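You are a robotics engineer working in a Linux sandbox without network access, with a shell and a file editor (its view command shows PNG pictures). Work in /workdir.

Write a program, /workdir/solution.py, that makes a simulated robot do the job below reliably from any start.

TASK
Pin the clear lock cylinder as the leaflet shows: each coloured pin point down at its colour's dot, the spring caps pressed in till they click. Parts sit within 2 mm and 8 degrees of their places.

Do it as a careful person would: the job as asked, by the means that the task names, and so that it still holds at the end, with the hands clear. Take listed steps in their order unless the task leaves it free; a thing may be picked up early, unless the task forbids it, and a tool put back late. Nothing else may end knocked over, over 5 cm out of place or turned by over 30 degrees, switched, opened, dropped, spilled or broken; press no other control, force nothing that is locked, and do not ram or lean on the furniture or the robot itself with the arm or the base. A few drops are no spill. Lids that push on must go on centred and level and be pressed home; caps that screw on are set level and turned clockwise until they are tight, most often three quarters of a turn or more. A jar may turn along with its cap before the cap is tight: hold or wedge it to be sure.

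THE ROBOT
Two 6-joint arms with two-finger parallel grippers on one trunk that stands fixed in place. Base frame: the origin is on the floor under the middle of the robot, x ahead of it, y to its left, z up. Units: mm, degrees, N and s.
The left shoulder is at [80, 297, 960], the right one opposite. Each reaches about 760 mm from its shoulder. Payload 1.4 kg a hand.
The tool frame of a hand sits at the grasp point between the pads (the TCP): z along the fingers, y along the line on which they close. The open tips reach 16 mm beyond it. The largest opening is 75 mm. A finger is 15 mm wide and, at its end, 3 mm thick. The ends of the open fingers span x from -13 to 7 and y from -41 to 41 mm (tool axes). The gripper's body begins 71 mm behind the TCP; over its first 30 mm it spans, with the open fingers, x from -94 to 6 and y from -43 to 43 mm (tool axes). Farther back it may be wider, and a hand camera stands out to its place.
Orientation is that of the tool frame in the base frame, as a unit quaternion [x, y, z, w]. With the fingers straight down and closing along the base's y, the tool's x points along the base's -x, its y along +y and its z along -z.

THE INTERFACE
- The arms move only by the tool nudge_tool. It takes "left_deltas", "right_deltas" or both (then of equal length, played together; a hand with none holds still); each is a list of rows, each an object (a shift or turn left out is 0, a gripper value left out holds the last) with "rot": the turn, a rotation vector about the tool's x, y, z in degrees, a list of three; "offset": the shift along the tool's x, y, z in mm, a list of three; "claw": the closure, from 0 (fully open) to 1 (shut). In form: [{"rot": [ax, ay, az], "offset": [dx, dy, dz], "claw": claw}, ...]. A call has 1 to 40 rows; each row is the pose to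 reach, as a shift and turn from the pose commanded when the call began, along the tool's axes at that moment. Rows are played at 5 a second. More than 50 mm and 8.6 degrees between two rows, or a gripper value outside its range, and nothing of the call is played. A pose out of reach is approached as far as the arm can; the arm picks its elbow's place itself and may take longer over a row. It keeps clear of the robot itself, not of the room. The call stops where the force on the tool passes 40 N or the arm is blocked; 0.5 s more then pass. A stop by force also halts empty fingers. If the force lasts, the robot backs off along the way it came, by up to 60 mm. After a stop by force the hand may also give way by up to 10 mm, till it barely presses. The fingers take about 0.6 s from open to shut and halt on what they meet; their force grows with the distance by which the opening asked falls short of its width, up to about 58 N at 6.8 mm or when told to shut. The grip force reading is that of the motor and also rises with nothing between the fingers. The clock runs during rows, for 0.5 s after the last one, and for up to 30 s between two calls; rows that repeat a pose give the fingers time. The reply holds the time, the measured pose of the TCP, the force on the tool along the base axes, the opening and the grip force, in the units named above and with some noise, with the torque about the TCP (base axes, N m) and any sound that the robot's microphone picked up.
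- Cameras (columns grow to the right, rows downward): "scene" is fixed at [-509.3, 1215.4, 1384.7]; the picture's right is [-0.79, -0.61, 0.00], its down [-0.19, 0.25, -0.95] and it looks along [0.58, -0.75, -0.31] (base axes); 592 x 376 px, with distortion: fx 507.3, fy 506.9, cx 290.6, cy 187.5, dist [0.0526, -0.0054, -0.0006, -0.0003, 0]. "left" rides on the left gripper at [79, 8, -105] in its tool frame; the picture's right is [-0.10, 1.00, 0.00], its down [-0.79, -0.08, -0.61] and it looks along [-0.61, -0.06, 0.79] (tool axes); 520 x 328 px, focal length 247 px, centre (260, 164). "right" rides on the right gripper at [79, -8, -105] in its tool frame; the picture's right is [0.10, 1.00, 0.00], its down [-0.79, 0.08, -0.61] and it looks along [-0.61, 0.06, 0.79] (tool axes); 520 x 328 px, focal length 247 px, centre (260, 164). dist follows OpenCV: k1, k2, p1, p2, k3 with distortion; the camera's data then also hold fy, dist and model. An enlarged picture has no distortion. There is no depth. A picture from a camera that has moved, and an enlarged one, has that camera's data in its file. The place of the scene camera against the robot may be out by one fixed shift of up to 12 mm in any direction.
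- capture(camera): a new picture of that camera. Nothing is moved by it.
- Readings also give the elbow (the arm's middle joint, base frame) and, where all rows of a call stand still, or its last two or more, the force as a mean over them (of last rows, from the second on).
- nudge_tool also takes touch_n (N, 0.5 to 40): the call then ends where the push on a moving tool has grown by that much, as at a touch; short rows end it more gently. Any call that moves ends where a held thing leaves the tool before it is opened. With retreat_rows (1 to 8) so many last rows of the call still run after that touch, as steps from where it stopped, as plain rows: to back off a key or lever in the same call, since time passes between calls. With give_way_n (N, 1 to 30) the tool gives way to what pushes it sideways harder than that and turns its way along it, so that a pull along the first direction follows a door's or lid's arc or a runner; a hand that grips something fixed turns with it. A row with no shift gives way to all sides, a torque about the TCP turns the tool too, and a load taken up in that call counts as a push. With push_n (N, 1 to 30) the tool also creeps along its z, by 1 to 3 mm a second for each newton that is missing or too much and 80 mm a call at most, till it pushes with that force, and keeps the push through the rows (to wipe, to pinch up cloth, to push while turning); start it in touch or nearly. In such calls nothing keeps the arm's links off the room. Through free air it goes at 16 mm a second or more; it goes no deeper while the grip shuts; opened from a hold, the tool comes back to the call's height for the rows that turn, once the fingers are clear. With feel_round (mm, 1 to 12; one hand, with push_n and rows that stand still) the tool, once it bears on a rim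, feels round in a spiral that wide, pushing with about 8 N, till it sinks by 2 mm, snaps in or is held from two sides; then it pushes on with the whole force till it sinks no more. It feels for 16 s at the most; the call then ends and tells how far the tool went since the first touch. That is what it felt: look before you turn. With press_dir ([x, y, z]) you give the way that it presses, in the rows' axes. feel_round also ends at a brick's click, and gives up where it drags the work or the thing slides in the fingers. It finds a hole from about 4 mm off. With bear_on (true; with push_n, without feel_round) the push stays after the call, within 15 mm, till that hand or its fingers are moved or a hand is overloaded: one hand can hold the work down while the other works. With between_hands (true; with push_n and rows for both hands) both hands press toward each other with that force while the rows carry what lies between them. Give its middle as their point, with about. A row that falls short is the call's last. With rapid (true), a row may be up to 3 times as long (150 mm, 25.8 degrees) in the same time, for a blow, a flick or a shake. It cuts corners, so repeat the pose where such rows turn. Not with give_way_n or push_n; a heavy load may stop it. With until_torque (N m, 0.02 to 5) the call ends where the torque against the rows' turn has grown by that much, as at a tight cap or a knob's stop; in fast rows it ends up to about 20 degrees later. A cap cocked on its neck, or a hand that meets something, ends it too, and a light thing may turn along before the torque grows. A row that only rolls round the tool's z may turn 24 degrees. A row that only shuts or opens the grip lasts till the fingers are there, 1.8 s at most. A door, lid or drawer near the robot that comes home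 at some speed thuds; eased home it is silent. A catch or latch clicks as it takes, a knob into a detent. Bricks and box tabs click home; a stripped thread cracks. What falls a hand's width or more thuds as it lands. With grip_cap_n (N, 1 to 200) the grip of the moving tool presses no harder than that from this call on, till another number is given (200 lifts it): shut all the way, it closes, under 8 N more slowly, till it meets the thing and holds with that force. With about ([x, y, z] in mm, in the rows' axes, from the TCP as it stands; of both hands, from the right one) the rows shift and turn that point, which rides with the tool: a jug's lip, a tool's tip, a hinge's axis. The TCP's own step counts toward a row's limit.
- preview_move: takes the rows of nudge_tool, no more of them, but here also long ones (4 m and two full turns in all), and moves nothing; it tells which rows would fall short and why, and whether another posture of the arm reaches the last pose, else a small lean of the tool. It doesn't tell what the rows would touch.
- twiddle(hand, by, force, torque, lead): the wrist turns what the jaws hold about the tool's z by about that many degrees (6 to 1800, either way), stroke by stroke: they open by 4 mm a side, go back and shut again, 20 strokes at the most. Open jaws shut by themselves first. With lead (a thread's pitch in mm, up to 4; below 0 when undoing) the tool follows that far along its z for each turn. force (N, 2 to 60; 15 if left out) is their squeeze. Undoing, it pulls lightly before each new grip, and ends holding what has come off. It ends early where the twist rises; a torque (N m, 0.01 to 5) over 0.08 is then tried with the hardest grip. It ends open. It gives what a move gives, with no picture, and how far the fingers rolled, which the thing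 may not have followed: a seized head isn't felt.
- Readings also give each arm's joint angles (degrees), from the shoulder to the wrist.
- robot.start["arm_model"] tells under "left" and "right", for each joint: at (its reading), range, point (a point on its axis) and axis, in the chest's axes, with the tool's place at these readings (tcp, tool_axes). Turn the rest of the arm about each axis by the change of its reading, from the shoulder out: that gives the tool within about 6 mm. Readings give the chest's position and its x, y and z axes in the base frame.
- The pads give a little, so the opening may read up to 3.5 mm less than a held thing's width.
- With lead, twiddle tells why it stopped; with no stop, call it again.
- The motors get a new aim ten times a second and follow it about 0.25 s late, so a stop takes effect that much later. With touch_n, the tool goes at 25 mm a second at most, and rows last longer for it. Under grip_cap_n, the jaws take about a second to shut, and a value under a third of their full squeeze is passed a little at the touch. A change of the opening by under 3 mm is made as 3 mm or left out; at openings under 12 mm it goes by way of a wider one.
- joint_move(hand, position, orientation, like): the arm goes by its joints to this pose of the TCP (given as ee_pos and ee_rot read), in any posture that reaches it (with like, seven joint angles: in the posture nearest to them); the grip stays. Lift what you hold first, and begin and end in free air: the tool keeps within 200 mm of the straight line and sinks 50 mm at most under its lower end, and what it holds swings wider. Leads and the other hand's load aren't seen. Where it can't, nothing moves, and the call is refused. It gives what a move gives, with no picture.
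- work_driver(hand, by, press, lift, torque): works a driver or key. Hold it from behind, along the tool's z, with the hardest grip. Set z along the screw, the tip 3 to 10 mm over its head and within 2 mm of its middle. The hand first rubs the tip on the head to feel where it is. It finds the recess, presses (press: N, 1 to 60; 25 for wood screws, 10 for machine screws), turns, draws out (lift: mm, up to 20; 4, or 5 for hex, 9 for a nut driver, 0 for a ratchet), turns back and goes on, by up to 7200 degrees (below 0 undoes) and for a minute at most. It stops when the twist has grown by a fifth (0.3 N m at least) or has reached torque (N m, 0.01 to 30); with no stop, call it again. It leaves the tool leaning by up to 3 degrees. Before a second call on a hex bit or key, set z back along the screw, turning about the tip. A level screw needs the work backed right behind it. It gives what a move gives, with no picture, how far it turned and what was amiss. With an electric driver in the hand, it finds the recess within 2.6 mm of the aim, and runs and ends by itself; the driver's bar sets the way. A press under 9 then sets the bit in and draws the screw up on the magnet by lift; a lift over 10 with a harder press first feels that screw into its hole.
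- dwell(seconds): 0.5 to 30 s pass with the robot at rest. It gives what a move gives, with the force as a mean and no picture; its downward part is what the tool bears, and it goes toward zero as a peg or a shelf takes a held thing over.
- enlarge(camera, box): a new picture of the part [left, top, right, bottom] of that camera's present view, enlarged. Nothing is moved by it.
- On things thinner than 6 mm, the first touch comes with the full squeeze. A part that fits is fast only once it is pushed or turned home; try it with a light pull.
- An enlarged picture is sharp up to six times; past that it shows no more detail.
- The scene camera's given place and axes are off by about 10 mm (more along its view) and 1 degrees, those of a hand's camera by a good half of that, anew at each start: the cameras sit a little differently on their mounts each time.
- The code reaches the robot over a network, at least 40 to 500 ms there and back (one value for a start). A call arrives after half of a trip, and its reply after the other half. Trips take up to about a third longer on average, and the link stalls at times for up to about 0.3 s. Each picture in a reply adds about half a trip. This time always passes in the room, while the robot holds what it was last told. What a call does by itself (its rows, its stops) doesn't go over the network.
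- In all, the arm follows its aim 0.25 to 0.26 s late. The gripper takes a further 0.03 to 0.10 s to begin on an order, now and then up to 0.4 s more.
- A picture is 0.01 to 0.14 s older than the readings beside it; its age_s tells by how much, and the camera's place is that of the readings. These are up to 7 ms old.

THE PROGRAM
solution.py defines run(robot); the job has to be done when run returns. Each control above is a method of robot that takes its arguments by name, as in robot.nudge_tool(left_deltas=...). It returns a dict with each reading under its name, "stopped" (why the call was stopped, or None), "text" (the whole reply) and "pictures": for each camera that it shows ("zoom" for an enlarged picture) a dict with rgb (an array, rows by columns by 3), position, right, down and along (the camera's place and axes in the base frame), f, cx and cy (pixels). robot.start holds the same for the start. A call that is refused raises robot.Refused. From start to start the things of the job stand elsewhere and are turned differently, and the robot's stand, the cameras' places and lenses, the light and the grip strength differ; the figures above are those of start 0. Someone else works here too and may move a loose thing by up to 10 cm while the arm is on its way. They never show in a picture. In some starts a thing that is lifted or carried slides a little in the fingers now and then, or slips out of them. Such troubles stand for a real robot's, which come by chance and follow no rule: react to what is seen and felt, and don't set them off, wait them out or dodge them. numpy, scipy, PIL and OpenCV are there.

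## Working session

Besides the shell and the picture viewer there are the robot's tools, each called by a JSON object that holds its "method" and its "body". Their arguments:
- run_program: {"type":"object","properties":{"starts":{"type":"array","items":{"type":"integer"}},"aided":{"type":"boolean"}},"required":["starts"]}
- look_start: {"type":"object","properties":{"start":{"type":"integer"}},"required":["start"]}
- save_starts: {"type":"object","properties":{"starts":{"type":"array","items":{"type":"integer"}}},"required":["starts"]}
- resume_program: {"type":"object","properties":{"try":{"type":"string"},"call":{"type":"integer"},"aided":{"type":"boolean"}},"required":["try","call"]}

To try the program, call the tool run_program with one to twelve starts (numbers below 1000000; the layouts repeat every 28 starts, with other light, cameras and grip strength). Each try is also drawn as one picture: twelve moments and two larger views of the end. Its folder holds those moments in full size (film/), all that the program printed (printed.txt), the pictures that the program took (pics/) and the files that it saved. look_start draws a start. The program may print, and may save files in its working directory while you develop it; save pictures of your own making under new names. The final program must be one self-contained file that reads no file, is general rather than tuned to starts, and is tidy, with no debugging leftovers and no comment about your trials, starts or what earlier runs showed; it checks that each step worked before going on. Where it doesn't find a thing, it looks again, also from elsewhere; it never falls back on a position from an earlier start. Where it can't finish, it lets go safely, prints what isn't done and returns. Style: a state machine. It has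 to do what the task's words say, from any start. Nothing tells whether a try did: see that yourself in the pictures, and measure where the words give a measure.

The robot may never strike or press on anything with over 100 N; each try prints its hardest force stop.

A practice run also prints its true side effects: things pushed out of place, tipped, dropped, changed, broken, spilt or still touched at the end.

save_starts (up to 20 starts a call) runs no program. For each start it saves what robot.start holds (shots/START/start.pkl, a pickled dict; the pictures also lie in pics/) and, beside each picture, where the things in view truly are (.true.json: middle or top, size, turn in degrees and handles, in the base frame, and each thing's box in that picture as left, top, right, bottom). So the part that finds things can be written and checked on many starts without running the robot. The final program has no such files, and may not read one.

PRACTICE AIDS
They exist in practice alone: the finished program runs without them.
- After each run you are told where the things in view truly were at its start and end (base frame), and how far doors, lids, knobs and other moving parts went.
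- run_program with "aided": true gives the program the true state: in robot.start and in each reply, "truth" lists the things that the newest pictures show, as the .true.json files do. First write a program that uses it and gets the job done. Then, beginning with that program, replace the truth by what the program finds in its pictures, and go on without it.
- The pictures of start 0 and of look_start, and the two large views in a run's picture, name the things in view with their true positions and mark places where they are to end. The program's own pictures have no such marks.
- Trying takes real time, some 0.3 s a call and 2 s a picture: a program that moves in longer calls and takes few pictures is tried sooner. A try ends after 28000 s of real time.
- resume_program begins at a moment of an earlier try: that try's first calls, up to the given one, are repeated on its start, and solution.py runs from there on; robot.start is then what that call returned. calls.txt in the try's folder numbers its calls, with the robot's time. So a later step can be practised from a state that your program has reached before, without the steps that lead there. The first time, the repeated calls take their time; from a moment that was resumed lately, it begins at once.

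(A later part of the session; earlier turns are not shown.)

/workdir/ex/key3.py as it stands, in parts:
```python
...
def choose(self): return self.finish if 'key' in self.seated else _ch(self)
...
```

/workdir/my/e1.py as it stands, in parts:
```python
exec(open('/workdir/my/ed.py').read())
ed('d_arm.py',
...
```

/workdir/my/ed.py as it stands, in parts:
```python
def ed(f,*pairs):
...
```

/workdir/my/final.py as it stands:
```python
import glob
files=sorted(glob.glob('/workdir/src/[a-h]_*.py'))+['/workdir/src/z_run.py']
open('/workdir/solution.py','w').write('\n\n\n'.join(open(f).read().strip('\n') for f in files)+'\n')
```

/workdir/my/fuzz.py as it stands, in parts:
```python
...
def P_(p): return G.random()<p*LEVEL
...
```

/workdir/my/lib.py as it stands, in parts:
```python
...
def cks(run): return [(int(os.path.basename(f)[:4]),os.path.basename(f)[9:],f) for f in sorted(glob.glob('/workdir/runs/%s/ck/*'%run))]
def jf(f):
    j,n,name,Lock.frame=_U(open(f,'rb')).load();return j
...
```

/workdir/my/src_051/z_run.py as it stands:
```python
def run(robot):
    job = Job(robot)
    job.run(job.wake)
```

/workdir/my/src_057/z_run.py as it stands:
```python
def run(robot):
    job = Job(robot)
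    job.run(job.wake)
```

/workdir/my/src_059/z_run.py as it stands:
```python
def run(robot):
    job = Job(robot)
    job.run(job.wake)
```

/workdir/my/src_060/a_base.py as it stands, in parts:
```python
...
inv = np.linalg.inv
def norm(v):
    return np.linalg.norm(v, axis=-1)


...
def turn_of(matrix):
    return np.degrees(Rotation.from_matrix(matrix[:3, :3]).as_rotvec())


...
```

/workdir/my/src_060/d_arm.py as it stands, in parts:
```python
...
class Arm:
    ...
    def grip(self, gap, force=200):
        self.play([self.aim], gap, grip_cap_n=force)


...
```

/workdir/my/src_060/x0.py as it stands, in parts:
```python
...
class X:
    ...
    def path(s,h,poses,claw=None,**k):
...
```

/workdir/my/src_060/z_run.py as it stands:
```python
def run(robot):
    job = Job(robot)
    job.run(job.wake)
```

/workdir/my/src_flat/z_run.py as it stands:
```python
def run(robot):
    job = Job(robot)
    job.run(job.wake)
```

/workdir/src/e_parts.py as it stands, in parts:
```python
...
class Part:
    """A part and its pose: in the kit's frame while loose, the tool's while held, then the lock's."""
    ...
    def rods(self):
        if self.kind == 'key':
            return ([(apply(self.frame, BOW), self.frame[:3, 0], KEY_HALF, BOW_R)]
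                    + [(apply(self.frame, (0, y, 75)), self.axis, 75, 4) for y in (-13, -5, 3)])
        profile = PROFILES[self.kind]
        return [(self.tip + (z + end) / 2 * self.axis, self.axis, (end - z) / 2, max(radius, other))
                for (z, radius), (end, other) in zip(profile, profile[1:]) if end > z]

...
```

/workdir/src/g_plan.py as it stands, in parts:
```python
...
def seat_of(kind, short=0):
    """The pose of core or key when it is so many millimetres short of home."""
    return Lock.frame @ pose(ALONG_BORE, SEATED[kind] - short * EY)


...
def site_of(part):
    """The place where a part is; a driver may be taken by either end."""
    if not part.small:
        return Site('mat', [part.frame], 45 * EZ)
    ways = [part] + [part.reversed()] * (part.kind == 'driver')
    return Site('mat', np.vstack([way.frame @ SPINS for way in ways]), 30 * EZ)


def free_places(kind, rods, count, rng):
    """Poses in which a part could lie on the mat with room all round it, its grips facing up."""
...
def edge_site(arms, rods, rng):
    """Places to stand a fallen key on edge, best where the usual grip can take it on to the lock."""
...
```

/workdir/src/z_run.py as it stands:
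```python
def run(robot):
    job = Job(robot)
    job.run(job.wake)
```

```bash
cd /workdir; cp -r src my/src_064; for f in src/[a-h]_*.py; do diff -u my/src_051/$(basename $f) $f; done; awk 'length>120{print FILENAME": "FNR": "length}' src/[a-h]_*.py src/z_run.py; cat my/fuzz.py | head -80; cat my/replan.py
```

```text
--- my/src_051/e_parts.py	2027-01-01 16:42:36.706390595 +0000
+++ src/e_parts.py	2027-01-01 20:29:59.037749242 +0000
@@ -17,11 +17,13 @@
 SHEAR_Z, CAP_HOME_Z = 83, 104.1
 KEYWAY = (3.6, -18.3, 8.3)                  # half width, floor and roof
 KEY_HALF, KEY_SHOULDER, KEY_LENGTH = 3, 140, 199.5
+KEY_BLADE = (-KEY_HALF, -17.4, 0), (KEY_HALF, 6.8, KEY_SHOULDER)
 BOW, BOW_R = np.array([0, -4.7, 172.5]), 27
 KEY_LINES = [((-17.4, 6), (-17.4, 140)), ((6.8, 122), (6.8, 140)), ((12.3, 140), (12.3, 151)),
              ((-21.7, 140), (12.3, 140)), ((-17.4, 6), (-13, 0)), ((-13, 0), (-7.4, 0)),
              ((-7.4, 0), (-1.4, 6))]
 ALONG_BORE = turn([90, 0, 0])
+ON_EDGE = pose(turn([85.1, 0, 0]), (0, 0, 25.5))     # the middle of the key when it stands on the mat
 
 
 def round_edges(profile, eye):
@@ -139,8 +141,8 @@
     def balls(self):
         """Balls that roughly fill the part, in its own frame."""
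         if self.kind == 'key':
-            return np.array([(0, y, z, 4) for y in (-13, 3) for z in range(4, 200, 12)]
-                            + [(0, -28, BOW[2], 4)])
+            return np.array([(0, y, z, KEY_HALF) for y in (-14, 4) for z in range(4, 200, 12)]
+                            + [(*BOW + side * (BOW_R - KEY_HALF) * EY, KEY_HALF) for side in (-1, 1)])
         profile = np.array(PROFILES[self.kind])
         return np.array([(0, 0, z, np.interp(z, *profile.T))
                          for z in np.linspace(profile[1, 1], self.length - profile[-2, 1], 5)])
--- my/src_051/f_find.py	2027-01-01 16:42:36.706573335 +0000
+++ src/f_find.py	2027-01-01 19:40:33.434486276 +0000
@@ -84,6 +84,19 @@
     return total / count * (1.2 if kind == 'cap' else 1)
 
 
+def key_likeness(views, grains, rows, frames):
+    """The same for a stack of the key's poses, by these points and tangents of its outline."""
+    points, tangents = (rows[:, k] @ np.swapaxes(frames[..., :3, :3], -1, -2) for k in (0, 1))
+    points += frames[..., None, :3, 3]
+    total, count = 0, len(rows)
+    for view, field in zip(views, grains):
+        at = view.project(points)
+        along, seen = complex_of(unit(view.project(points + tangents) - at)), view.shows(at)
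+        total = total + ((complex_of(sample(field, at)) * along.conj()**2).real * seen).sum(-1)
+        count = count + seen.sum(-1)
+    return total / count / CRISP
+
+
 def terrain(points):
     """The height of what a small part would rest on under each point."""
     height = ground(points).astype(float)
@@ -187,7 +200,10 @@
     def __init__(self, views):
         self.views, self.rng = views, np.random.default_rng(0)
         self.fine = [grain(view) for view in views]
-        self.coarse = [cv2.GaussianBlur(field, (0, 0), 1.8) for field in self.fine]
+        self.coarse = self.blurred(1.8)
+
+    def blurred(self, width):
+        return [cv2.GaussianBlur(field, (0, 0), width) for field in self.fine]
 
     def score(self, kind, middles, axes):
         unlikely = 0
@@ -198,7 +214,7 @@
 
     def lying(self, kind, spots, turns, count):
         """The most promising ways for a part to lie at the spots."""
-        grains = [cv2.GaussianBlur(field, (0, 0), 5) for field in self.fine] if kind == 'core' else self.coarse
+        grains = self.blurred(5) if kind == 'core' else self.coarse
         tried = []
         for some in np.array_split(spots, 1 + len(spots) * turns // 20000):
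             yaws = (np.arange(turns) + self.rng.random((len(some), 1))) * 2 * np.pi / turns
@@ -253,7 +269,7 @@
         fits = [part.fit(self.views, np.diag([.5, .5, .5, 1, 1, 1])**2) for part in parts]
         return [(share - .25, part) for part, share in fits]
 
-    def key(self):
+    def shifted_key(self):
         """Candidates for the key farther along its stand, where it tips onto its shoulder or its bow."""
         middle = pose(at=KEY_LENGTH / 2 * EZ)
         keys = [Part('key', pose(ALONG_BORE, STOWED['key']) @ middle
@@ -263,6 +279,68 @@
             keys, shares = zip(*[key.fit(self.views, np.diag(spread)**2) for key in keys])
         return [(share - .28, key) for key, share in zip(keys, shares)]
 
+    def best_keys(self, rows, grains, frames, moves):
+        """Each pose of the key after the move that matches best, and the scores."""
+        found = []
+        for some in np.array_split(frames, 1 + len(frames) * len(moves) // 3000):
+            tried = some[:, None] @ np.array(moves)
+            scores = key_likeness(self.views, grains, rows, tried)
+            found.append((tried[np.arange(len(some)), scores.argmax(1)], scores.max(1)))
+        return map(np.concatenate, zip(*found))
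+
+    def climbed_keys(self, rows, frames, spread):
+        for width in .7**np.arange(7):
+            moves = [pose(), *map(twist, self.rng.normal(size=(150, 6)) * spread * width)]
+            frames, scores = self.best_keys(rows, self.coarse if width > .4 else self.fine, frames, moves)
+        return frames, scores
+
+    def vetted_keys(self, frames, scores):
+        """The best of these poses that, fitted edge by edge, have the key rest on something."""
+        found = []
+        for k in np.argsort(-scores)[:6]:
+            key, share = Part('key', frames[k]).fit(self.views, np.diag([2, 1, 1, 1, 2, 3])**2)
+            if abs(clearance(carried(key.frame, key.balls()))) < 5:
+                found.append((scores[k] / 2 + .3 * share, key))
+        return found
+
+    def fallen_key(self, spots):
+        """Candidates for the key lying or leaning: first its round bow is sought, then the way of its blade."""
+        rows = (key_edges(1000 * EX)[:, :2] - (BOW, 0 * BOW)) * (0, 1, 1)
+        bow = np.unique(rows[np.isclose(norm(rows[:, 0]), BOW_R)], axis=0)[::2]
+        leans = [(0, 0, 14), (0, 0, 30), *itertools.product(range(0, 360, 60), (35, 70), [35])]
+        frames, scores = self.best_keys(
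+            bow, self.blurred(3), np.array([pose(at=spot * (1, 1, 0)) for spot in spots]),
+            [pose(turn(yaw * EZ) @ turn((lean - 90) * EY), z * EZ) for yaw, lean, z in leans])
+        frames, _ = self.climbed_keys(bow, frames[peaks(frames[:, :3, 3], scores, 8, 20)], (5, 2, 2, 20, 12, 12))
+        frames, _ = self.best_keys(rows, self.coarse, frames, [pose(turn(spin * EX) @ turn(flip * EZ))
+                                                               for spin in range(0, 360, 2) for flip in (0, 180)])
+        frames, scores = self.climbed_keys(rows, frames, (3, 1, 1, 1.5, 4, 8))
+        return self.vetted_keys(frames @ pose(at=-BOW), scores)
+
+    def standing_key(self, spots):
+        """Candidates for the key standing on edge, by the pale strip of its upper rim."""
+        def paleness(frames, points):
+            points, total, count = carried(frames, np.c_[points, points[:, 0]])[..., :3], 0, .7
+            for view, image in zip(self.views, strips):
+                pixels = view.project(points)
+                total, count = total + sample(image, pixels) * view.shows(pixels), count + view.shows(pixels)
+            return (total / count).mean(1)
+
+        strips = [np.minimum(cv2.morphologyEx(view.smooth().min(2), cv2.MORPH_TOPHAT, np.ones((25, 25))), 70) / 255
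+                  for view in self.views]
+        a = np.radians(np.arange(-40, 80, 12))[:, None]
+        out, middle = np.cos(a) * EY + np.sin(a) * EZ, pose(at=KEY_LENGTH / 2 * EZ)
+        rim = np.array([*zip(BOW + BOW_R * out, np.cross(EX, out)), *[((0, 2, z), EZ) for z in range(10, 140, 10)]])
+        rim[:, 0] -= middle[:3, 3]
+        frames = np.array([shifted(ON_EDGE, (x, y, MAT_Z)) for x, y, _ in spots])
+        frames, scores = self.best_keys(
+            rim, self.blurred(3), frames[np.argsort(-paleness(frames, 2 * EY[None]))[:1500]],
+            [inv(ON_EDGE) @ pose(turn(yaw * EZ)) @ ON_EDGE for yaw in range(0, 360, 3)])
+        frames = frames[peaks(frames[:, :3, 3], scores + 2 * paleness(frames, rim[:, 0]), 10, 20)]
+        rims = np.vstack([rim + (side * EX, 0 * EX) for side in (-KEY_HALF, KEY_HALF)])
+        frames, scores = self.climbed_keys(rims, frames, (2, 2, 12, 1, 2, 1))
+        return self.vetted_keys(frames @ inv(middle), scores + 2 * paleness(frames, rim[:, 0]) - .2)
+
     def core(self, spots):
         """Candidates for the core, each rolled so that its mark lies where the views show red."""
         middles, axes = self.lying('core', spots, 48, 100)
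@@ -284,7 +362,9 @@
         fine, coarse = (spots[norm((spots - middle)[:, :2]) < reach] for spots in map(bench_spots, (3, 6)))
         found = self.stowed() + self.small([kind for kind in kinds if kind in TINTS], fine)
         if 'key' in kinds:
-            found += self.key()
+            found += self.shifted_key()
+            if max(score for score, part in found if part.kind == 'key') < .4:
+                found += self.fallen_key(coarse) + self.standing_key(coarse)
         if 'core' in kinds:
             found += self.core(coarse[coarse[:, 1] < -40])
         return found
--- my/src_051/g_plan.py	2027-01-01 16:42:36.706427305 +0000
+++ src/g_plan.py	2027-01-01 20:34:37.313485315 +0000
@@ -1,6 +1,6 @@
 # ---------------------------------------------------------------- choosing grips and viewpoints
 
-Grip = collections.namedtuple('Grip', 'frame width cost')
+Grip = collections.namedtuple('Grip', 'frame width cost deeper', defaults=[0])
 Stand = collections.namedtuple('Stand', 'cost tool gap')
 Plan = collections.namedtuple('Plan', 'cost arm grip pick site')
 EASY, HOPELESS = 14, 70                     # costs of plans
@@ -20,12 +20,21 @@
 
 
 def key_grips():
-    """Aslant over the bow, one finger on the key's shoulder."""
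+    """Aslant over the bow, one finger on the key's shoulder; a fallen key any way, by the very fingertips."""
     shoulder = np.array([0, 12.3, KEY_SHOULDER])
     for slant, tilt, shallow in itertools.product((30, 35, 40), range(15, 55, 5), range(4)):
         axes = ALONG_BORE.T @ attitude(0, tilt, slant)
         width = (shoulder - BOW) @ axes[:, 1] + BOW_R
         yield Grip(pinch(axes, shoulder, (-1, width / 2, 9 + shallow)), width, 2 + 2 * shallow + abs(tilt - 25) / 20)
+    beyond = norm(shoulder - BOW) - BOW_R
+    for slant, tilt in itertools.product((27.6, -27.6, 152.4, -152.4), range(-180, 180, 5)):
+        axes, width = ALONG_BORE.T @ attitude(0, tilt, slant), 2 * BOW_R + beyond
+        middle = BOW - beyond / 2 * np.sign(axes[2, 1]) * axes[:, 1]
+        for on_pads, cost, deeper in (((0, 0, 9.5), 8, 0), ((3.6, 0, 15), 10, 3)):
+            tool = pinch(axes, middle, on_pads)
+            balls = carried(tool @ pose(at=deeper * EZ), hand_balls(width + 10))
+            if (norm(balls[:, :3] - np.clip(balls[:, :3], *KEY_BLADE)) - balls[:, 3]).min() > 1.5:
+                yield Grip(tool, width, cost, deeper)
 
 
 def small_grips(kind):
@@ -129,14 +138,15 @@
 def free_places(kind, rods, count, rng):
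     """Poses in which a part could lie on the mat with room all round it, its grips facing up."""
     spots = rng.uniform((BOARD[0] + 45, BOARD[2] + 45, 0), (BOARD[1] - 45, BOARD[3] - 45, 0), (3000, 3))
-    middles, axes = resting(kind, spots, rng.uniform(-np.pi, np.pi, len(spots)), 1)
-    length, radius = PROFILES[kind][-1]
+    middles, axes = resting(kind, spots, rng.uniform(-np.pi, np.pi, len(spots)), 0)
+    length, radius = (KEY_LENGTH, 20) if kind == 'key' else PROFILES[kind][-1]
     line = middles[:, None] + np.linspace(-.5, .5, 7)[:, None] * length * axes[:, None]
     line[..., 2] = MAT_Z + radius + 8
     room = clearance(np.dstack([line, np.zeros(line.shape[:2])]), rods, FIXTURES[:-1], far=50)
     free = (room > radius + 12) & (terrain(line) == MAT_Z).all(1)
-    frames = np.array([Part.at(kind, *place).frame for place in zip(middles[free], axes[free][:count])])
-    return frames.reshape(-1, 4, 4) @ pose(turn(-90 * EZ * (kind != 'core')))
+    rolls = dict(core=[0], key=[-90, 90]).get(kind, [-90])
+    return np.array([Part.at(kind, *place).frame @ pose(turn(roll * EZ))
+                     for place in zip(middles[free], axes[free][:count]) for roll in rolls]).reshape(-1, 4, 4)
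 
 
 def stood_up(frames):
@@ -144,12 +154,28 @@
     return np.array([pose(at=(*frame[:2, 3], MAT_Z)) for frame in frames]).reshape(-1, 4, 4)
 
 
-def refuge(kind, rods, rng):
-    """Where a held part can be put down: the key in its stand, any other on the mat."""
-    if kind == 'key':
-        return Site('mat', [pose(ALONG_BORE, STOWED[kind])], 45 * EZ)
+def leg_costs(arms, ways, frames, site):
+    """For each of some poses on the mat, the least that the postures cost between there and a site."""
+    holds, stops = np.array([grip.frame for grip in ways]), Site('mat', frames, 45 * EZ)
+    return np.min([stops.tools(arm, holds)[1] + site.tools(arm, holds)[1].min(1, keepdims=True)
+                   for arm in arms], (0, 1))
+
+
+def edge_site(arms, rods, rng):
+    """Places to stand a fallen key on edge, best where the usual grip can take it on to the lock."""
+    keys = [Part('key', frame) for _ in range(8) for frame in free_places('key', rods, 40, rng)[::2]]
+    frames = np.reshape([pose(turn((heading(key.axis) + 90) * EZ), (*key.middle[:2], MAT_Z)) for key in keys],
+                        (-1, 4, 4)) @ ON_EDGE @ pose(at=-KEY_LENGTH / 2 * EZ)
+    costs = leg_costs(arms, [grip for grip in grips('key') if grip.cost < 3], frames, bore_site('key'))
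+    return Site('mat', frames, 45 * EZ, np.minimum(costs**2 / 3, 28))
+
+
+def refuge(arms, kind, rods, rng):
+    """Where a held part can be put down on the mat: lying, a pin also on end, the key also on edge."""
     frames = free_places(kind, rods, 200 if kind == 'core' else 30, rng)
-    if kind != 'core':
+    if kind == 'key':
+        frames = np.vstack([frames, edge_site(arms, rods, rng).frames])
+    elif kind != 'core':
         frames = np.vstack([frame @ SPINS[::3] for frame in (*frames, *stood_up(frames))])
     return Site('mat', frames, 40 * EZ)
 
@@ -239,10 +265,12 @@
 def relay_plan(arms, kind, source, target, rods, limit, rng):
     """A plan to lay a part down where it can be taken better; its cost is that of both legs."""
     best = None
-    for attempt in range(100):
+    for attempt in range(20 if kind == 'key' else 100):
         places = free_places(kind, rods, 4 + 80 // (1 + attempt), rng)
+        if kind == 'key':
+            places = places[leg_costs(arms, grips(kind), places, source) < EASY]
         stops = Site('mat', stood_up(places) if kind == 'driver' and attempt % 4 < 2 else places, source.approach)
-        onward = best_plan([arms[attempt % 2]], kind, stops, target, rods, min(limit, 25))
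+        onward = best_plan([arms[attempt % 2]], kind, stops, target, rods, min(limit, 55 if kind == 'key' else 25))
         if onward:
             stop = site_of(Part(kind, onward.pick.tool @ inv(onward.grip.frame)))
             first = best_plan(arms, kind, source, stop, rods, limit - onward.cost)
--- my/src_051/h_job.py	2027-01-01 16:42:36.706537905 +0000
+++ src/h_job.py	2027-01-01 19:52:30.212213196 +0000
@@ -221,6 +221,8 @@
         for part in sorted(self.loose, key=lambda part: (part.axis[2] > .9) == (part.kind == 'cap')):
             sites = sorted((site for kind, site in due if kind == part.kind),
                            key=lambda site: abs(site.frames[0, 1, 3] - part.middle[1]))
+            if sites and part.kind == 'key' and np.abs(part.frame[:3, :3] - ALONG_BORE).max() > .4:
+                sites[int(part.frame[2, 1] > .9):] = [edge_site(self.arms, self.rods(part), self.rng)]
             source = site_of(part)
             for site in sites[:1] + sites[1:][-1:]:
                 plan = best_plan(self.arms, part.kind, source, site, self.rods(part), HOPELESS)
@@ -229,7 +231,7 @@
                     self.part, self.plan = part, plan
                     return self.approach
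         for cost, plan, part, source, site in sorted(options, key=lambda option: option[0]):
-            if cost > EASY + 8 and part.kind != 'key':
+            if cost > EASY + 8:
                 plan = relay_plan(self.arms, part.kind, source, site, self.rods(part),
                                   cost - 2 if plan else 2 * cost, self.rng) or plan
             if plan:
@@ -273,8 +275,8 @@
         if not arm.glide(around, 6) or arm.miss(around, 9 * EZ)[2] < -5:
             raise Trouble(f'the fingers cannot get down to the {part.kind}')
         arm.trim(around, 9 * EZ, (1, 1, 1), 2)
-        if around[2, 3] > self.goal[2, 3] + .7:
-            arm.glide(self.goal)
+        if around[2, 3] > self.goal[2, 3] + .7 or grip.deeper:
+            arm.glide(shifted(self.goal, -grip.deeper * EZ))
         held = Part(part.kind, inv(arm.tool()) @ self.goal @ inv(grip.frame))
         arm.grip(0)
         if not max(grip.width - 7, 2) < arm.gap < grip.width + 2:
@@ -525,8 +527,8 @@
         if arm.held:
             if self.setbacks > MOST_SETBACKS + 3:
                 return self.abandon
-            if arm.held.kind != 'key' or tired:
-                self.site = refuge(arm.held.kind, self.rods(), self.rng)
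+            if arm.held.kind != 'key' or self.site.name == 'mat' or self.setbacks > 4:
+                self.site = refuge(self.arms, arm.held.kind, self.rods(), self.rng)
             return self.carry
         if arm.lost:
             part, arm.lost = arm.lost, None
# state machine under random faults: looks for exceptions and endless loops only
exec(open('/workdir/my/lib.py').read())
cv2.setNumThreads(1)
import traceback,io,contextlib,warnings
warnings.simplefilter('ignore')
class Refused(Exception): pass
V=[mkview(x) for x in load('/workdir/sur/c0.pkl')[:1]]
def P_(p): return G.random()<p*LEVEL
def play(self,aims,gap=None,**o):
    N[0]+=1
    assert np.isfinite(np.array(aims)).all(),'aims not finite'
    for a in J.arms: a.reply=dict(a.reply,time=a.reply['time']+2.5)
    stop=P_(.01)
    k=G.integers(len(aims)) if stop else -1
    self.aim=np.array(aims[k]);self.q=self.aim+G.normal(size=6)*.05;self.lag=np.zeros(6);self.friction=np.full(6,.01)
    if ST[0]=='press' and not P_(.3): self.sounds='snap'
    if gap is not None: self.gap=max(gap,J.plan.grip.width-1.5) if ST[0]=='grasp' and not P_(.05) else gap
    if self.held and P_(.02 if self.held.small else .05):
        self.lost,self.held,self.gap=self.load(),None,0;raise Trouble('slip')
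    if P_(.003): raise Refused('refused')
    return not stop
Arm.play=play;Arm.anchor=lambda s:None;Arm.locate=lambda *a,**k:.9
Arm.snap=Arm.panorama=lambda s:V[0];Arm.close_up=lambda s,*a:V[0]
Arm.lean=lambda s,r,p,f:s.glide(shifted(s.tool(),(0 if P_(.3) else 3)*unit(f[-1])));Arm.give=lambda s,*a:np.zeros(6)
Part.fit=lambda s,*a,**k:(Part(s.kind,s.frame),.2 if P_(.1) else .9)
def discord(*a): return np.zeros(1)
def dot_colours(v): return tuple('green purple orange red yellow blue'.split()),0 if P_(.1) else 1
def seen_in_lock(part,views): return (len(J.stacks[CHAMBERS.index(round(part.tip[1]))])>J.layer)!=P_(.02)
def find_leaflet(v): return None
def refit(p,*a): return p,.9
def confirm(part,views,rods):
    if P_(.08): return None
    if P_(.08) and part.small: return Part.at(part.kind,part.middle+G.normal(size=3)*(4,4,0),unit(part.axis+G.normal(size=3)*(.2,.2,0)*(abs(part.axis[2])<.9)))
    return part
def fit_in_hand(held,tool,views):
    if P_(.06): return None
    if P_(.1):
        pads=pose(at=9*EZ);return held.moved(pads@twist(G.normal(size=6)*(3,0,3,1,20 if held.small else 6,1))@inv(pads))
    return held
class Search:
    def __init__(s,v): pass
    def candidates(s,kinds,middle,reach):
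        out=[]
        for kind in kinds.elements():
            if P_(.3): continue
            if kind=='key':
                a=G.uniform(-25,35);m=pose(at=KEY_LENGTH/2*EZ)
                out.append((.5,Part('key',pose(ALONG_BORE,STOWED['key'])@m@twist([0,.15*abs(a),-a,-.18*a,0,0])@inv(m))));continue
            sp=bench_spots(6);sp=sp[norm((sp-middle)[:,:2])<min(reach,300)]
            if not len(sp): continue
            m,ax=resting(kind,sp[G.integers(len(sp),size=30)],G.uniform(-3.2,3.2,30),1)
            k=0 if kind=='core' else sunk(kind,m,ax).argmin()
            out.append((.5,Part.at(kind,m[k],ax[k])))
        return out
_v=vantages
def vantages(arms,spots,weights,count,rng): return [(arms[1],arms[1].home+5)]
runs=[os.path.basename(d) for d in sorted(glob.glob('/workdir/runs/04[1-9]*')) if any(c[1]=='read_dots' for c in cks(os.path.basename(d)))]
end=time.time()+float(sys.argv[2]);seed=int(sys.argv[1])
while time.time()<end:
    seed+=1;G=np.random.default_rng(seed);run=runs[seed%len(runs)];LEVEL=G.choice([.5,1,1.5,2.5])
    old=jf([c for c in cks(run) if c[1]=='read_dots'][0][2]);t0=time.time();N=[0];ST=['']
    rb=type('R',(),dict(start=load('/workdir/shots/0/start.pkl'),Refused=Refused))
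    J=Job(rb);J.arms=old.arms;J.loose=old.loose;J.arm=old.arm;Leaflet.frame=None
    for a in J.arms: a.robot=rb;a.crept=False;a.knows_aim=True
    seq=[]
    def wrap(s):
        def f():
            ST[0]=s.__name__;seq.append(ST[0])
            if len(seq)>1500: raise RuntimeError('endless')
            r=s();return r and wrap(r)
        return f
    rec=Job.recover.__get__(J);J.recover=wrap(rec);J.recover.__name__='recover'
    o=io.StringIO()
    try:
        with contextlib.redirect_stdout(o): J.run(wrap(J.read_dots))
        L=o.getvalue().strip().split('\n')
        print(seed,run,LEVEL,'%.0fs'%(time.time()-t0),'t=%d'%J.arms[0].reply['time'],len(L)-1,L[-1][:50],'HELD' if any(a.held for a in J.arms) else '',collections.Counter(L[-9:-1]).most_common(2) if 'Not' in L[-1] else '',flush=True)
    except Exception:
        print(seed,run,LEVEL,'CRASH',seq[-6:],traceback.format_exc()[-700:],flush=True)
exec(open('/workdir/my/lib.py').read())
import re
for run in sys.argv[1:]:
  L=[l for l in open('runs/%s/out.txt'%run) if ' PLAN ' in l]
  for n,name,f in cks(run):
    if name!='choose': continue
    j=jf(f);old=[l for l in L if l.startswith('#%d '%n)]
    if not old: continue
    try: j.choose()
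    except Trouble as t: print(n,t);continue
    p=j.plan;h=inv(p.grip.frame);top=apply(h,j.part.length*EZ)
    print(n,j.part.kind,'t%d'%angle(j.part.axis,EZ),p.site.name,'%.1f %.1f %.1f'%(p.cost,p.grip.cost,p.pick.cost),'reach %.1f'%reach_of(p.grip.frame),p.grip.frame[:3,2],'| old',re.search(r'cost (.*?) w',old[0])[1])
```

```bash
cd /workdir; grep -n "^def resting" -A28 src/f_find.py; cat > /tmp/t.py <<'EOF'
exec(open('/workdir/my/lib.py').read())
import re
seen=0
for d in sorted(glob.glob('/workdir/runs/04[1-8]*')):
  run=os.path.basename(d)
  try: L=[l for l in open(d+'/out.txt') if ' PLAN key' in l]
  except Exception: continue
  if not L: continue
  n=int(L[0].split()[0][1:]);c=[c for c in cks(run) if c[0]==n and c[1]=='choose']
  if not c: continue
  j=jf(c[0][2]);t=time.time()
  try: j.choose()
  except Exception as e: print(run,'ERR',e);continue
  p=j.plan;h=inv(p.grip.frame);nn=h[:3,0]
  print(run,j.part.kind,p.site.name,'%.2f %.2f'%(p.cost,p.grip.cost),p.grip.frame[:3,2].round(2),'| old',re.search(r'cost (.*?) w',L[0])[1],'%.1fs'%(time.time()-t))
EOF
OMP_NUM_THREADS=1 timeout 500 python3 /tmp/t.py
```

```text
109:def resting(kind, spots, yaws, slopes):
110-    """Middles and axes of a part that lies at the spots, sloping more or less over any step."""
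111-    part = Part(kind, pose())
112-    along, radii = part.balls()[:, 2] - part.length / 2, part.balls()[:, 3]
113-    flat = np.stack([np.cos(yaws), np.sin(yaws), 0 * yaws], -1)
114-    under = terrain(spots[:, None] + 1.2 * along[:, None] * flat[:, None])
115-    rise = (under[:, -1] - under[:, 0]) * slopes + radii[-1] - radii[0]
116-    axes = unit(flat + rise[:, None] / (along[-1] - along[0] + 5) * EZ)
117-    return np.c_[spots[:, :2], (under + radii - along * axes[:, 2:]).max(1)], axes
118-
119-
120-def sunk(kind, middles, axes):
121-    """How far each pose would have the part stuck in the bench or a fixture, or an end afloat."""
122-    part, upright = Part(kind, pose()), np.abs(axes[:, 2]) > .98
123-    balls = np.tile(part.balls()[[[0, 1], [3, 4]]], (len(middles), 1, 1, 1))
124-    balls[..., :3] = middles[:, None, None] + (balls[..., 2:3] - part.length / 2) * axes[:, None, None]
125-    room = np.sort(clearance(balls, far=8))
126-    afloat = np.where(upright, room[:, 0], room[:, 1] - 6 * np.abs(axes[:, 2]))
127-    in_holder = upright & (norm(middles[:, None, :2] - HOLDERS).min(1) < 2)
128-    return (np.maximum(-room[:, 0] - 1.2, 0) + np.maximum(afloat - 1.5, 0) / 2) * ~in_holder
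129-
130-
131-def peaks(points, scores, apart, count):
132-    """Indices of the best points that keep a distance from each other."""
133-    order, found = np.argsort(-scores)[:20000], []
134-    while len(order) and len(found) < count:
135-        found.append(order[0])
136-        order = order[norm(points[order] - points[order[0]]) > apart]
137-    return np.array(found, int)
041_start141 key bore 7.73 2.75 [ 0.64 -0.66 -0.38] | old 7.73 2.75 0.91 0.1s
041_start153 key bore 7.02 2.00 [ 0.42 -0.78 -0.45] | old 7.02 2.0 1.12 0.1s
041_start155 key bore 8.81 3.00 [ 0.71 -0.61 -0.35] | old 8.81 3.0 1.14 0.0s
041_start157 key bore 7.05 2.00 [ 0.42 -0.78 -0.45] | old 7.05 2.0 1.13 0.1s
041_start159 key bore 7.75 2.75 [ 0.64 -0.66 -0.38] | old 7.75 2.75 0.94 0.0s
041_start160 key bore 8.46 2.75 [ 0.64 -0.66 -0.38] | old 8.46 2.75 1.2 0.0s
041_start162 key bore 8.43 2.25 [ 0.5  -0.75 -0.43] | old 8.43 2.25 1.76 0.1s
041_start163 key bore 7.47 2.75 [ 0.64 -0.66 -0.38] | old 7.47 2.75 0.99 0.0s
041_start164 key bore 7.69 2.25 [ 0.5  -0.75 -0.43] | old 7.69 2.25 1.23 0.1s
041_start166 key bore 8.98 2.75 [ 0.64 -0.66 -0.38] | old 8.98 2.75 1.85 0.0s
043_start1018 key bore 6.70 2.00 [ 0.42 -0.78 -0.45] | old 6.7 2.0 0.99 0.1s
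044_start1020 key bore 6.82 2.00 [ 0.42 -0.78 -0.45] | old 6.82 2.0 1.06 0.1s
044_start1022 key bore 6.90 2.00 [ 0.42 -0.78 -0.45] | old 6.9 2.0 1.12 0.1s
044_start1024 key bore 7.04 2.00 [ 0.42 -0.78 -0.45] | old 7.04 2.0 1.18 0.1s
044_start1026 key bore 7.74 2.50 [ 0.26 -0.84 -0.48] | old 7.74 2.5 1.42 0.1s
044_start1029 key bore 8.29 2.50 [ 0.26 -0.84 -0.48] | old 8.29 2.5 2.2 0.1s
044_start1033 key bore 6.46 2.00 [ 0.42 -0.78 -0.45] | old 6.46 2.0 1.04 0.1s
044_start1035 key bore 7.86 3.00 [ 0.71 -0.61 -0.35] | old 7.86 3.0 1.05 0.0s
044_start1039 key bore 9.22 2.75 [ 0.64 -0.66 -0.38] | old 9.22 2.75 1.7 0.0s
044_start1046 key bore 6.60 2.00 [ 0.42 -0.78 -0.45] | old 6.6 2.0 1.01 0.1s
045_start1008 key bore 6.56 2.00 [ 0.42 -0.78 -0.45] | old 6.56 2.0 0.93 0.1s
045_start1020 key bore 6.73 2.00 [ 0.42 -0.78 -0.45] | old 6.73 2.0 1.05 0.1s
045_start1029 key bore 6.92 2.00 [ 0.42 -0.78 -0.45] | old 6.92 2.0 1.15 0.1s
```

```bash
cd /workdir; cat > /tmp/e.py <<'EOF'
exec(open('/workdir/my/ed.py').read())
ed('h_job.py',("            if sites and part.kind == 'key' and np.abs","            source = site_of(part)\n            for site in sites[:1]"),
'''            if part.kind == 'key' and sites and norm(turn_of(inv(seat_of('key')) @ part.frame)) > 25:
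                upright = part.frame[2, 1] > .9
                sites = (sites if upright else []) + [edge_site(self.arms, self.rods(part), self.rng)]
''')
ed('g_plan.py',"Grip = collections.namedtuple('Grip', 'frame width cost deeper', defaults=[0])","Grip = collections.namedtuple('Grip', 'frame width cost deeper', defaults=[0])      # deeper: mm pressed down")
ed('e_parts.py',"(0, 0, 25.5))     # the middle","(0, 0, 25.5))    # the middle")
ed('/workdir/my/fuzz.py',"            if kind=='key':\n","""            if kind=='key' and G.random()<.7:
                f=free_places('key',J.rods(),5,G);out.append((.5,Part('key',f[G.integers(len(f))])));continue
            if kind=='key':
""","P_(.02 if self.held.small else .05)","P_(.02 if self.held.small else .12 if self.held.kind=='key' else .03)")
EOF
python3 /tmp/e.py; export OMP_NUM_THREADS=1 OPENBLAS_NUM_THREADS=1; timeout 575 python3 my/fuzz.py 7000 450
```

```text
7001 044_start1035 2.5 38s t=348 12 Not done: the core is not in; the key is not in; c  [('Setback: no core is found within reach', 7), ('Setback: slip', 1)]
7002 044_start1039 0.5 110s t=1188 10 The cylinder is pinned.  
7003 044_start1046 0.5 34s t=1070 3 The cylinder is pinned.  
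7004 045_start1008 0.5 68s t=1213 10 The cylinder is pinned.  
7005 045_start1020 0.5 60s t=1201 8 The cylinder is pinned.  
7006 045_start1029 1.0 25s t=1162 8 The cylinder is pinned.  
7007 049_start2025 1.5 206s t=1941 42 The cylinder is pinned.  
```

```bash
cd /workdir; export OMP_NUM_THREADS=1 OPENBLAS_NUM_THREADS=1; timeout 575 python3 my/fuzz.py 8000 400
```

```text
8001 041_start166 1.0 61s t=441 12 Not done: the key is not in; chamber 1 lacks its k  [('Setback: slip', 5), ('Setback: no key is found within reach', 1)]
8002 043_start1018 0.5 41s t=1098 8 The cylinder is pinned.  
8003 044_start1020 0.5 51s t=1123 6 The cylinder is pinned.  
8004 044_start1022 1.0 94s t=1491 17 The cylinder is pinned.  
8005 044_start1024 1.0 226s t=1534 27 The cylinder is pinned.  
```

```bash
cd /workdir; python3 my/final.py; python3 -m py_compile solution.py; python3 -m pyflakes solution.py 2>/dev/null; wc solution.py; awk 'length>120' solution.py; grep -n -i "trial\|start [0-9]\|debug\|todo\|open(\|truth\|earlier run" solution.py; head -30 solution.py; tail -5 solution.py; cat > /tmp/u.py <<'EOF'
import ast,re,collections
s=open('/workdir/solution.py').read();t=ast.parse(s)
names=[n.name for n in ast.walk(t) if isinstance(n,(ast.FunctionDef,ast.ClassDef))]
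for n in t.body:
    if isinstance(n,ast.Assign):
        for x in n.targets: names+=[y.id for y in ast.walk(x) if isinstance(y,ast.Name)]
print([n for n in names if len(re.findall(r'\b%s\b'%n,s))<2])
EOF
python3 /tmp/u.py
```

```text
  2744  16693 132490 solution.py
"""Pins the clear teaching lock cylinder: core, key, key pins, driver pins, spring caps.

All places are in the kit's frame: the origin lies on the bench under the middle of the
board, x points away from the robot, y to its left, z up (mm, degrees). Each hand finds
itself in that frame by fitting the kit's fixed edges to its camera's pictures.
"""
import collections
import copy
import functools
import itertools

import cv2
import numpy as np
from scipy.linalg import block_diag
from scipy.spatial.transform import Rotation

# ---------------------------------------------------------------- the kit

MAT_Z = 11
BOARD = (-160, 140, -300, 340)
BENCH_FRONT, BENCH_HEIGHT = -210, 740
HOLDERS = [(x, y) for x in (-118, -60, 25, 83) for y in (185, 240, 295)]
HOLDER_Z = 19
RACK = [(-122, 118 - 42 * k) for k in range(6)]
RACK_Z = 38
LOCK_X, LOCK_FRONT, LOCK_BACK, LOCK_TOP = -5, -24.1, 104.1, 130.1
LOCK_MIDDLE = np.array([LOCK_X, 40, 0])
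BORE_Z, BORE_R = 59, 25.1
CHAMBERS = [85 - 18 * k for k in range(6)]
DOT_X, DOT_Z = -47, 23.1


def run(robot):
    job = Job(robot)
    job.run(job.wake)
[]
```

```bash
cd /workdir; python3 my/final.py; python3 -m py_compile solution.py && cp solution.py my/final_065.py; rm -rf my/src_065; cp -r src my/src_065; md5sum solution.py; ls runs | tail -3; df -h /workdir | tail -1; pgrep -af python | head
```

```text
ab0a61b77920927250437e61bbfa282a  solution.py
062_start2025
063_start2025
064_start2025
/dev/vda        252G   21G   61G  26% /
```

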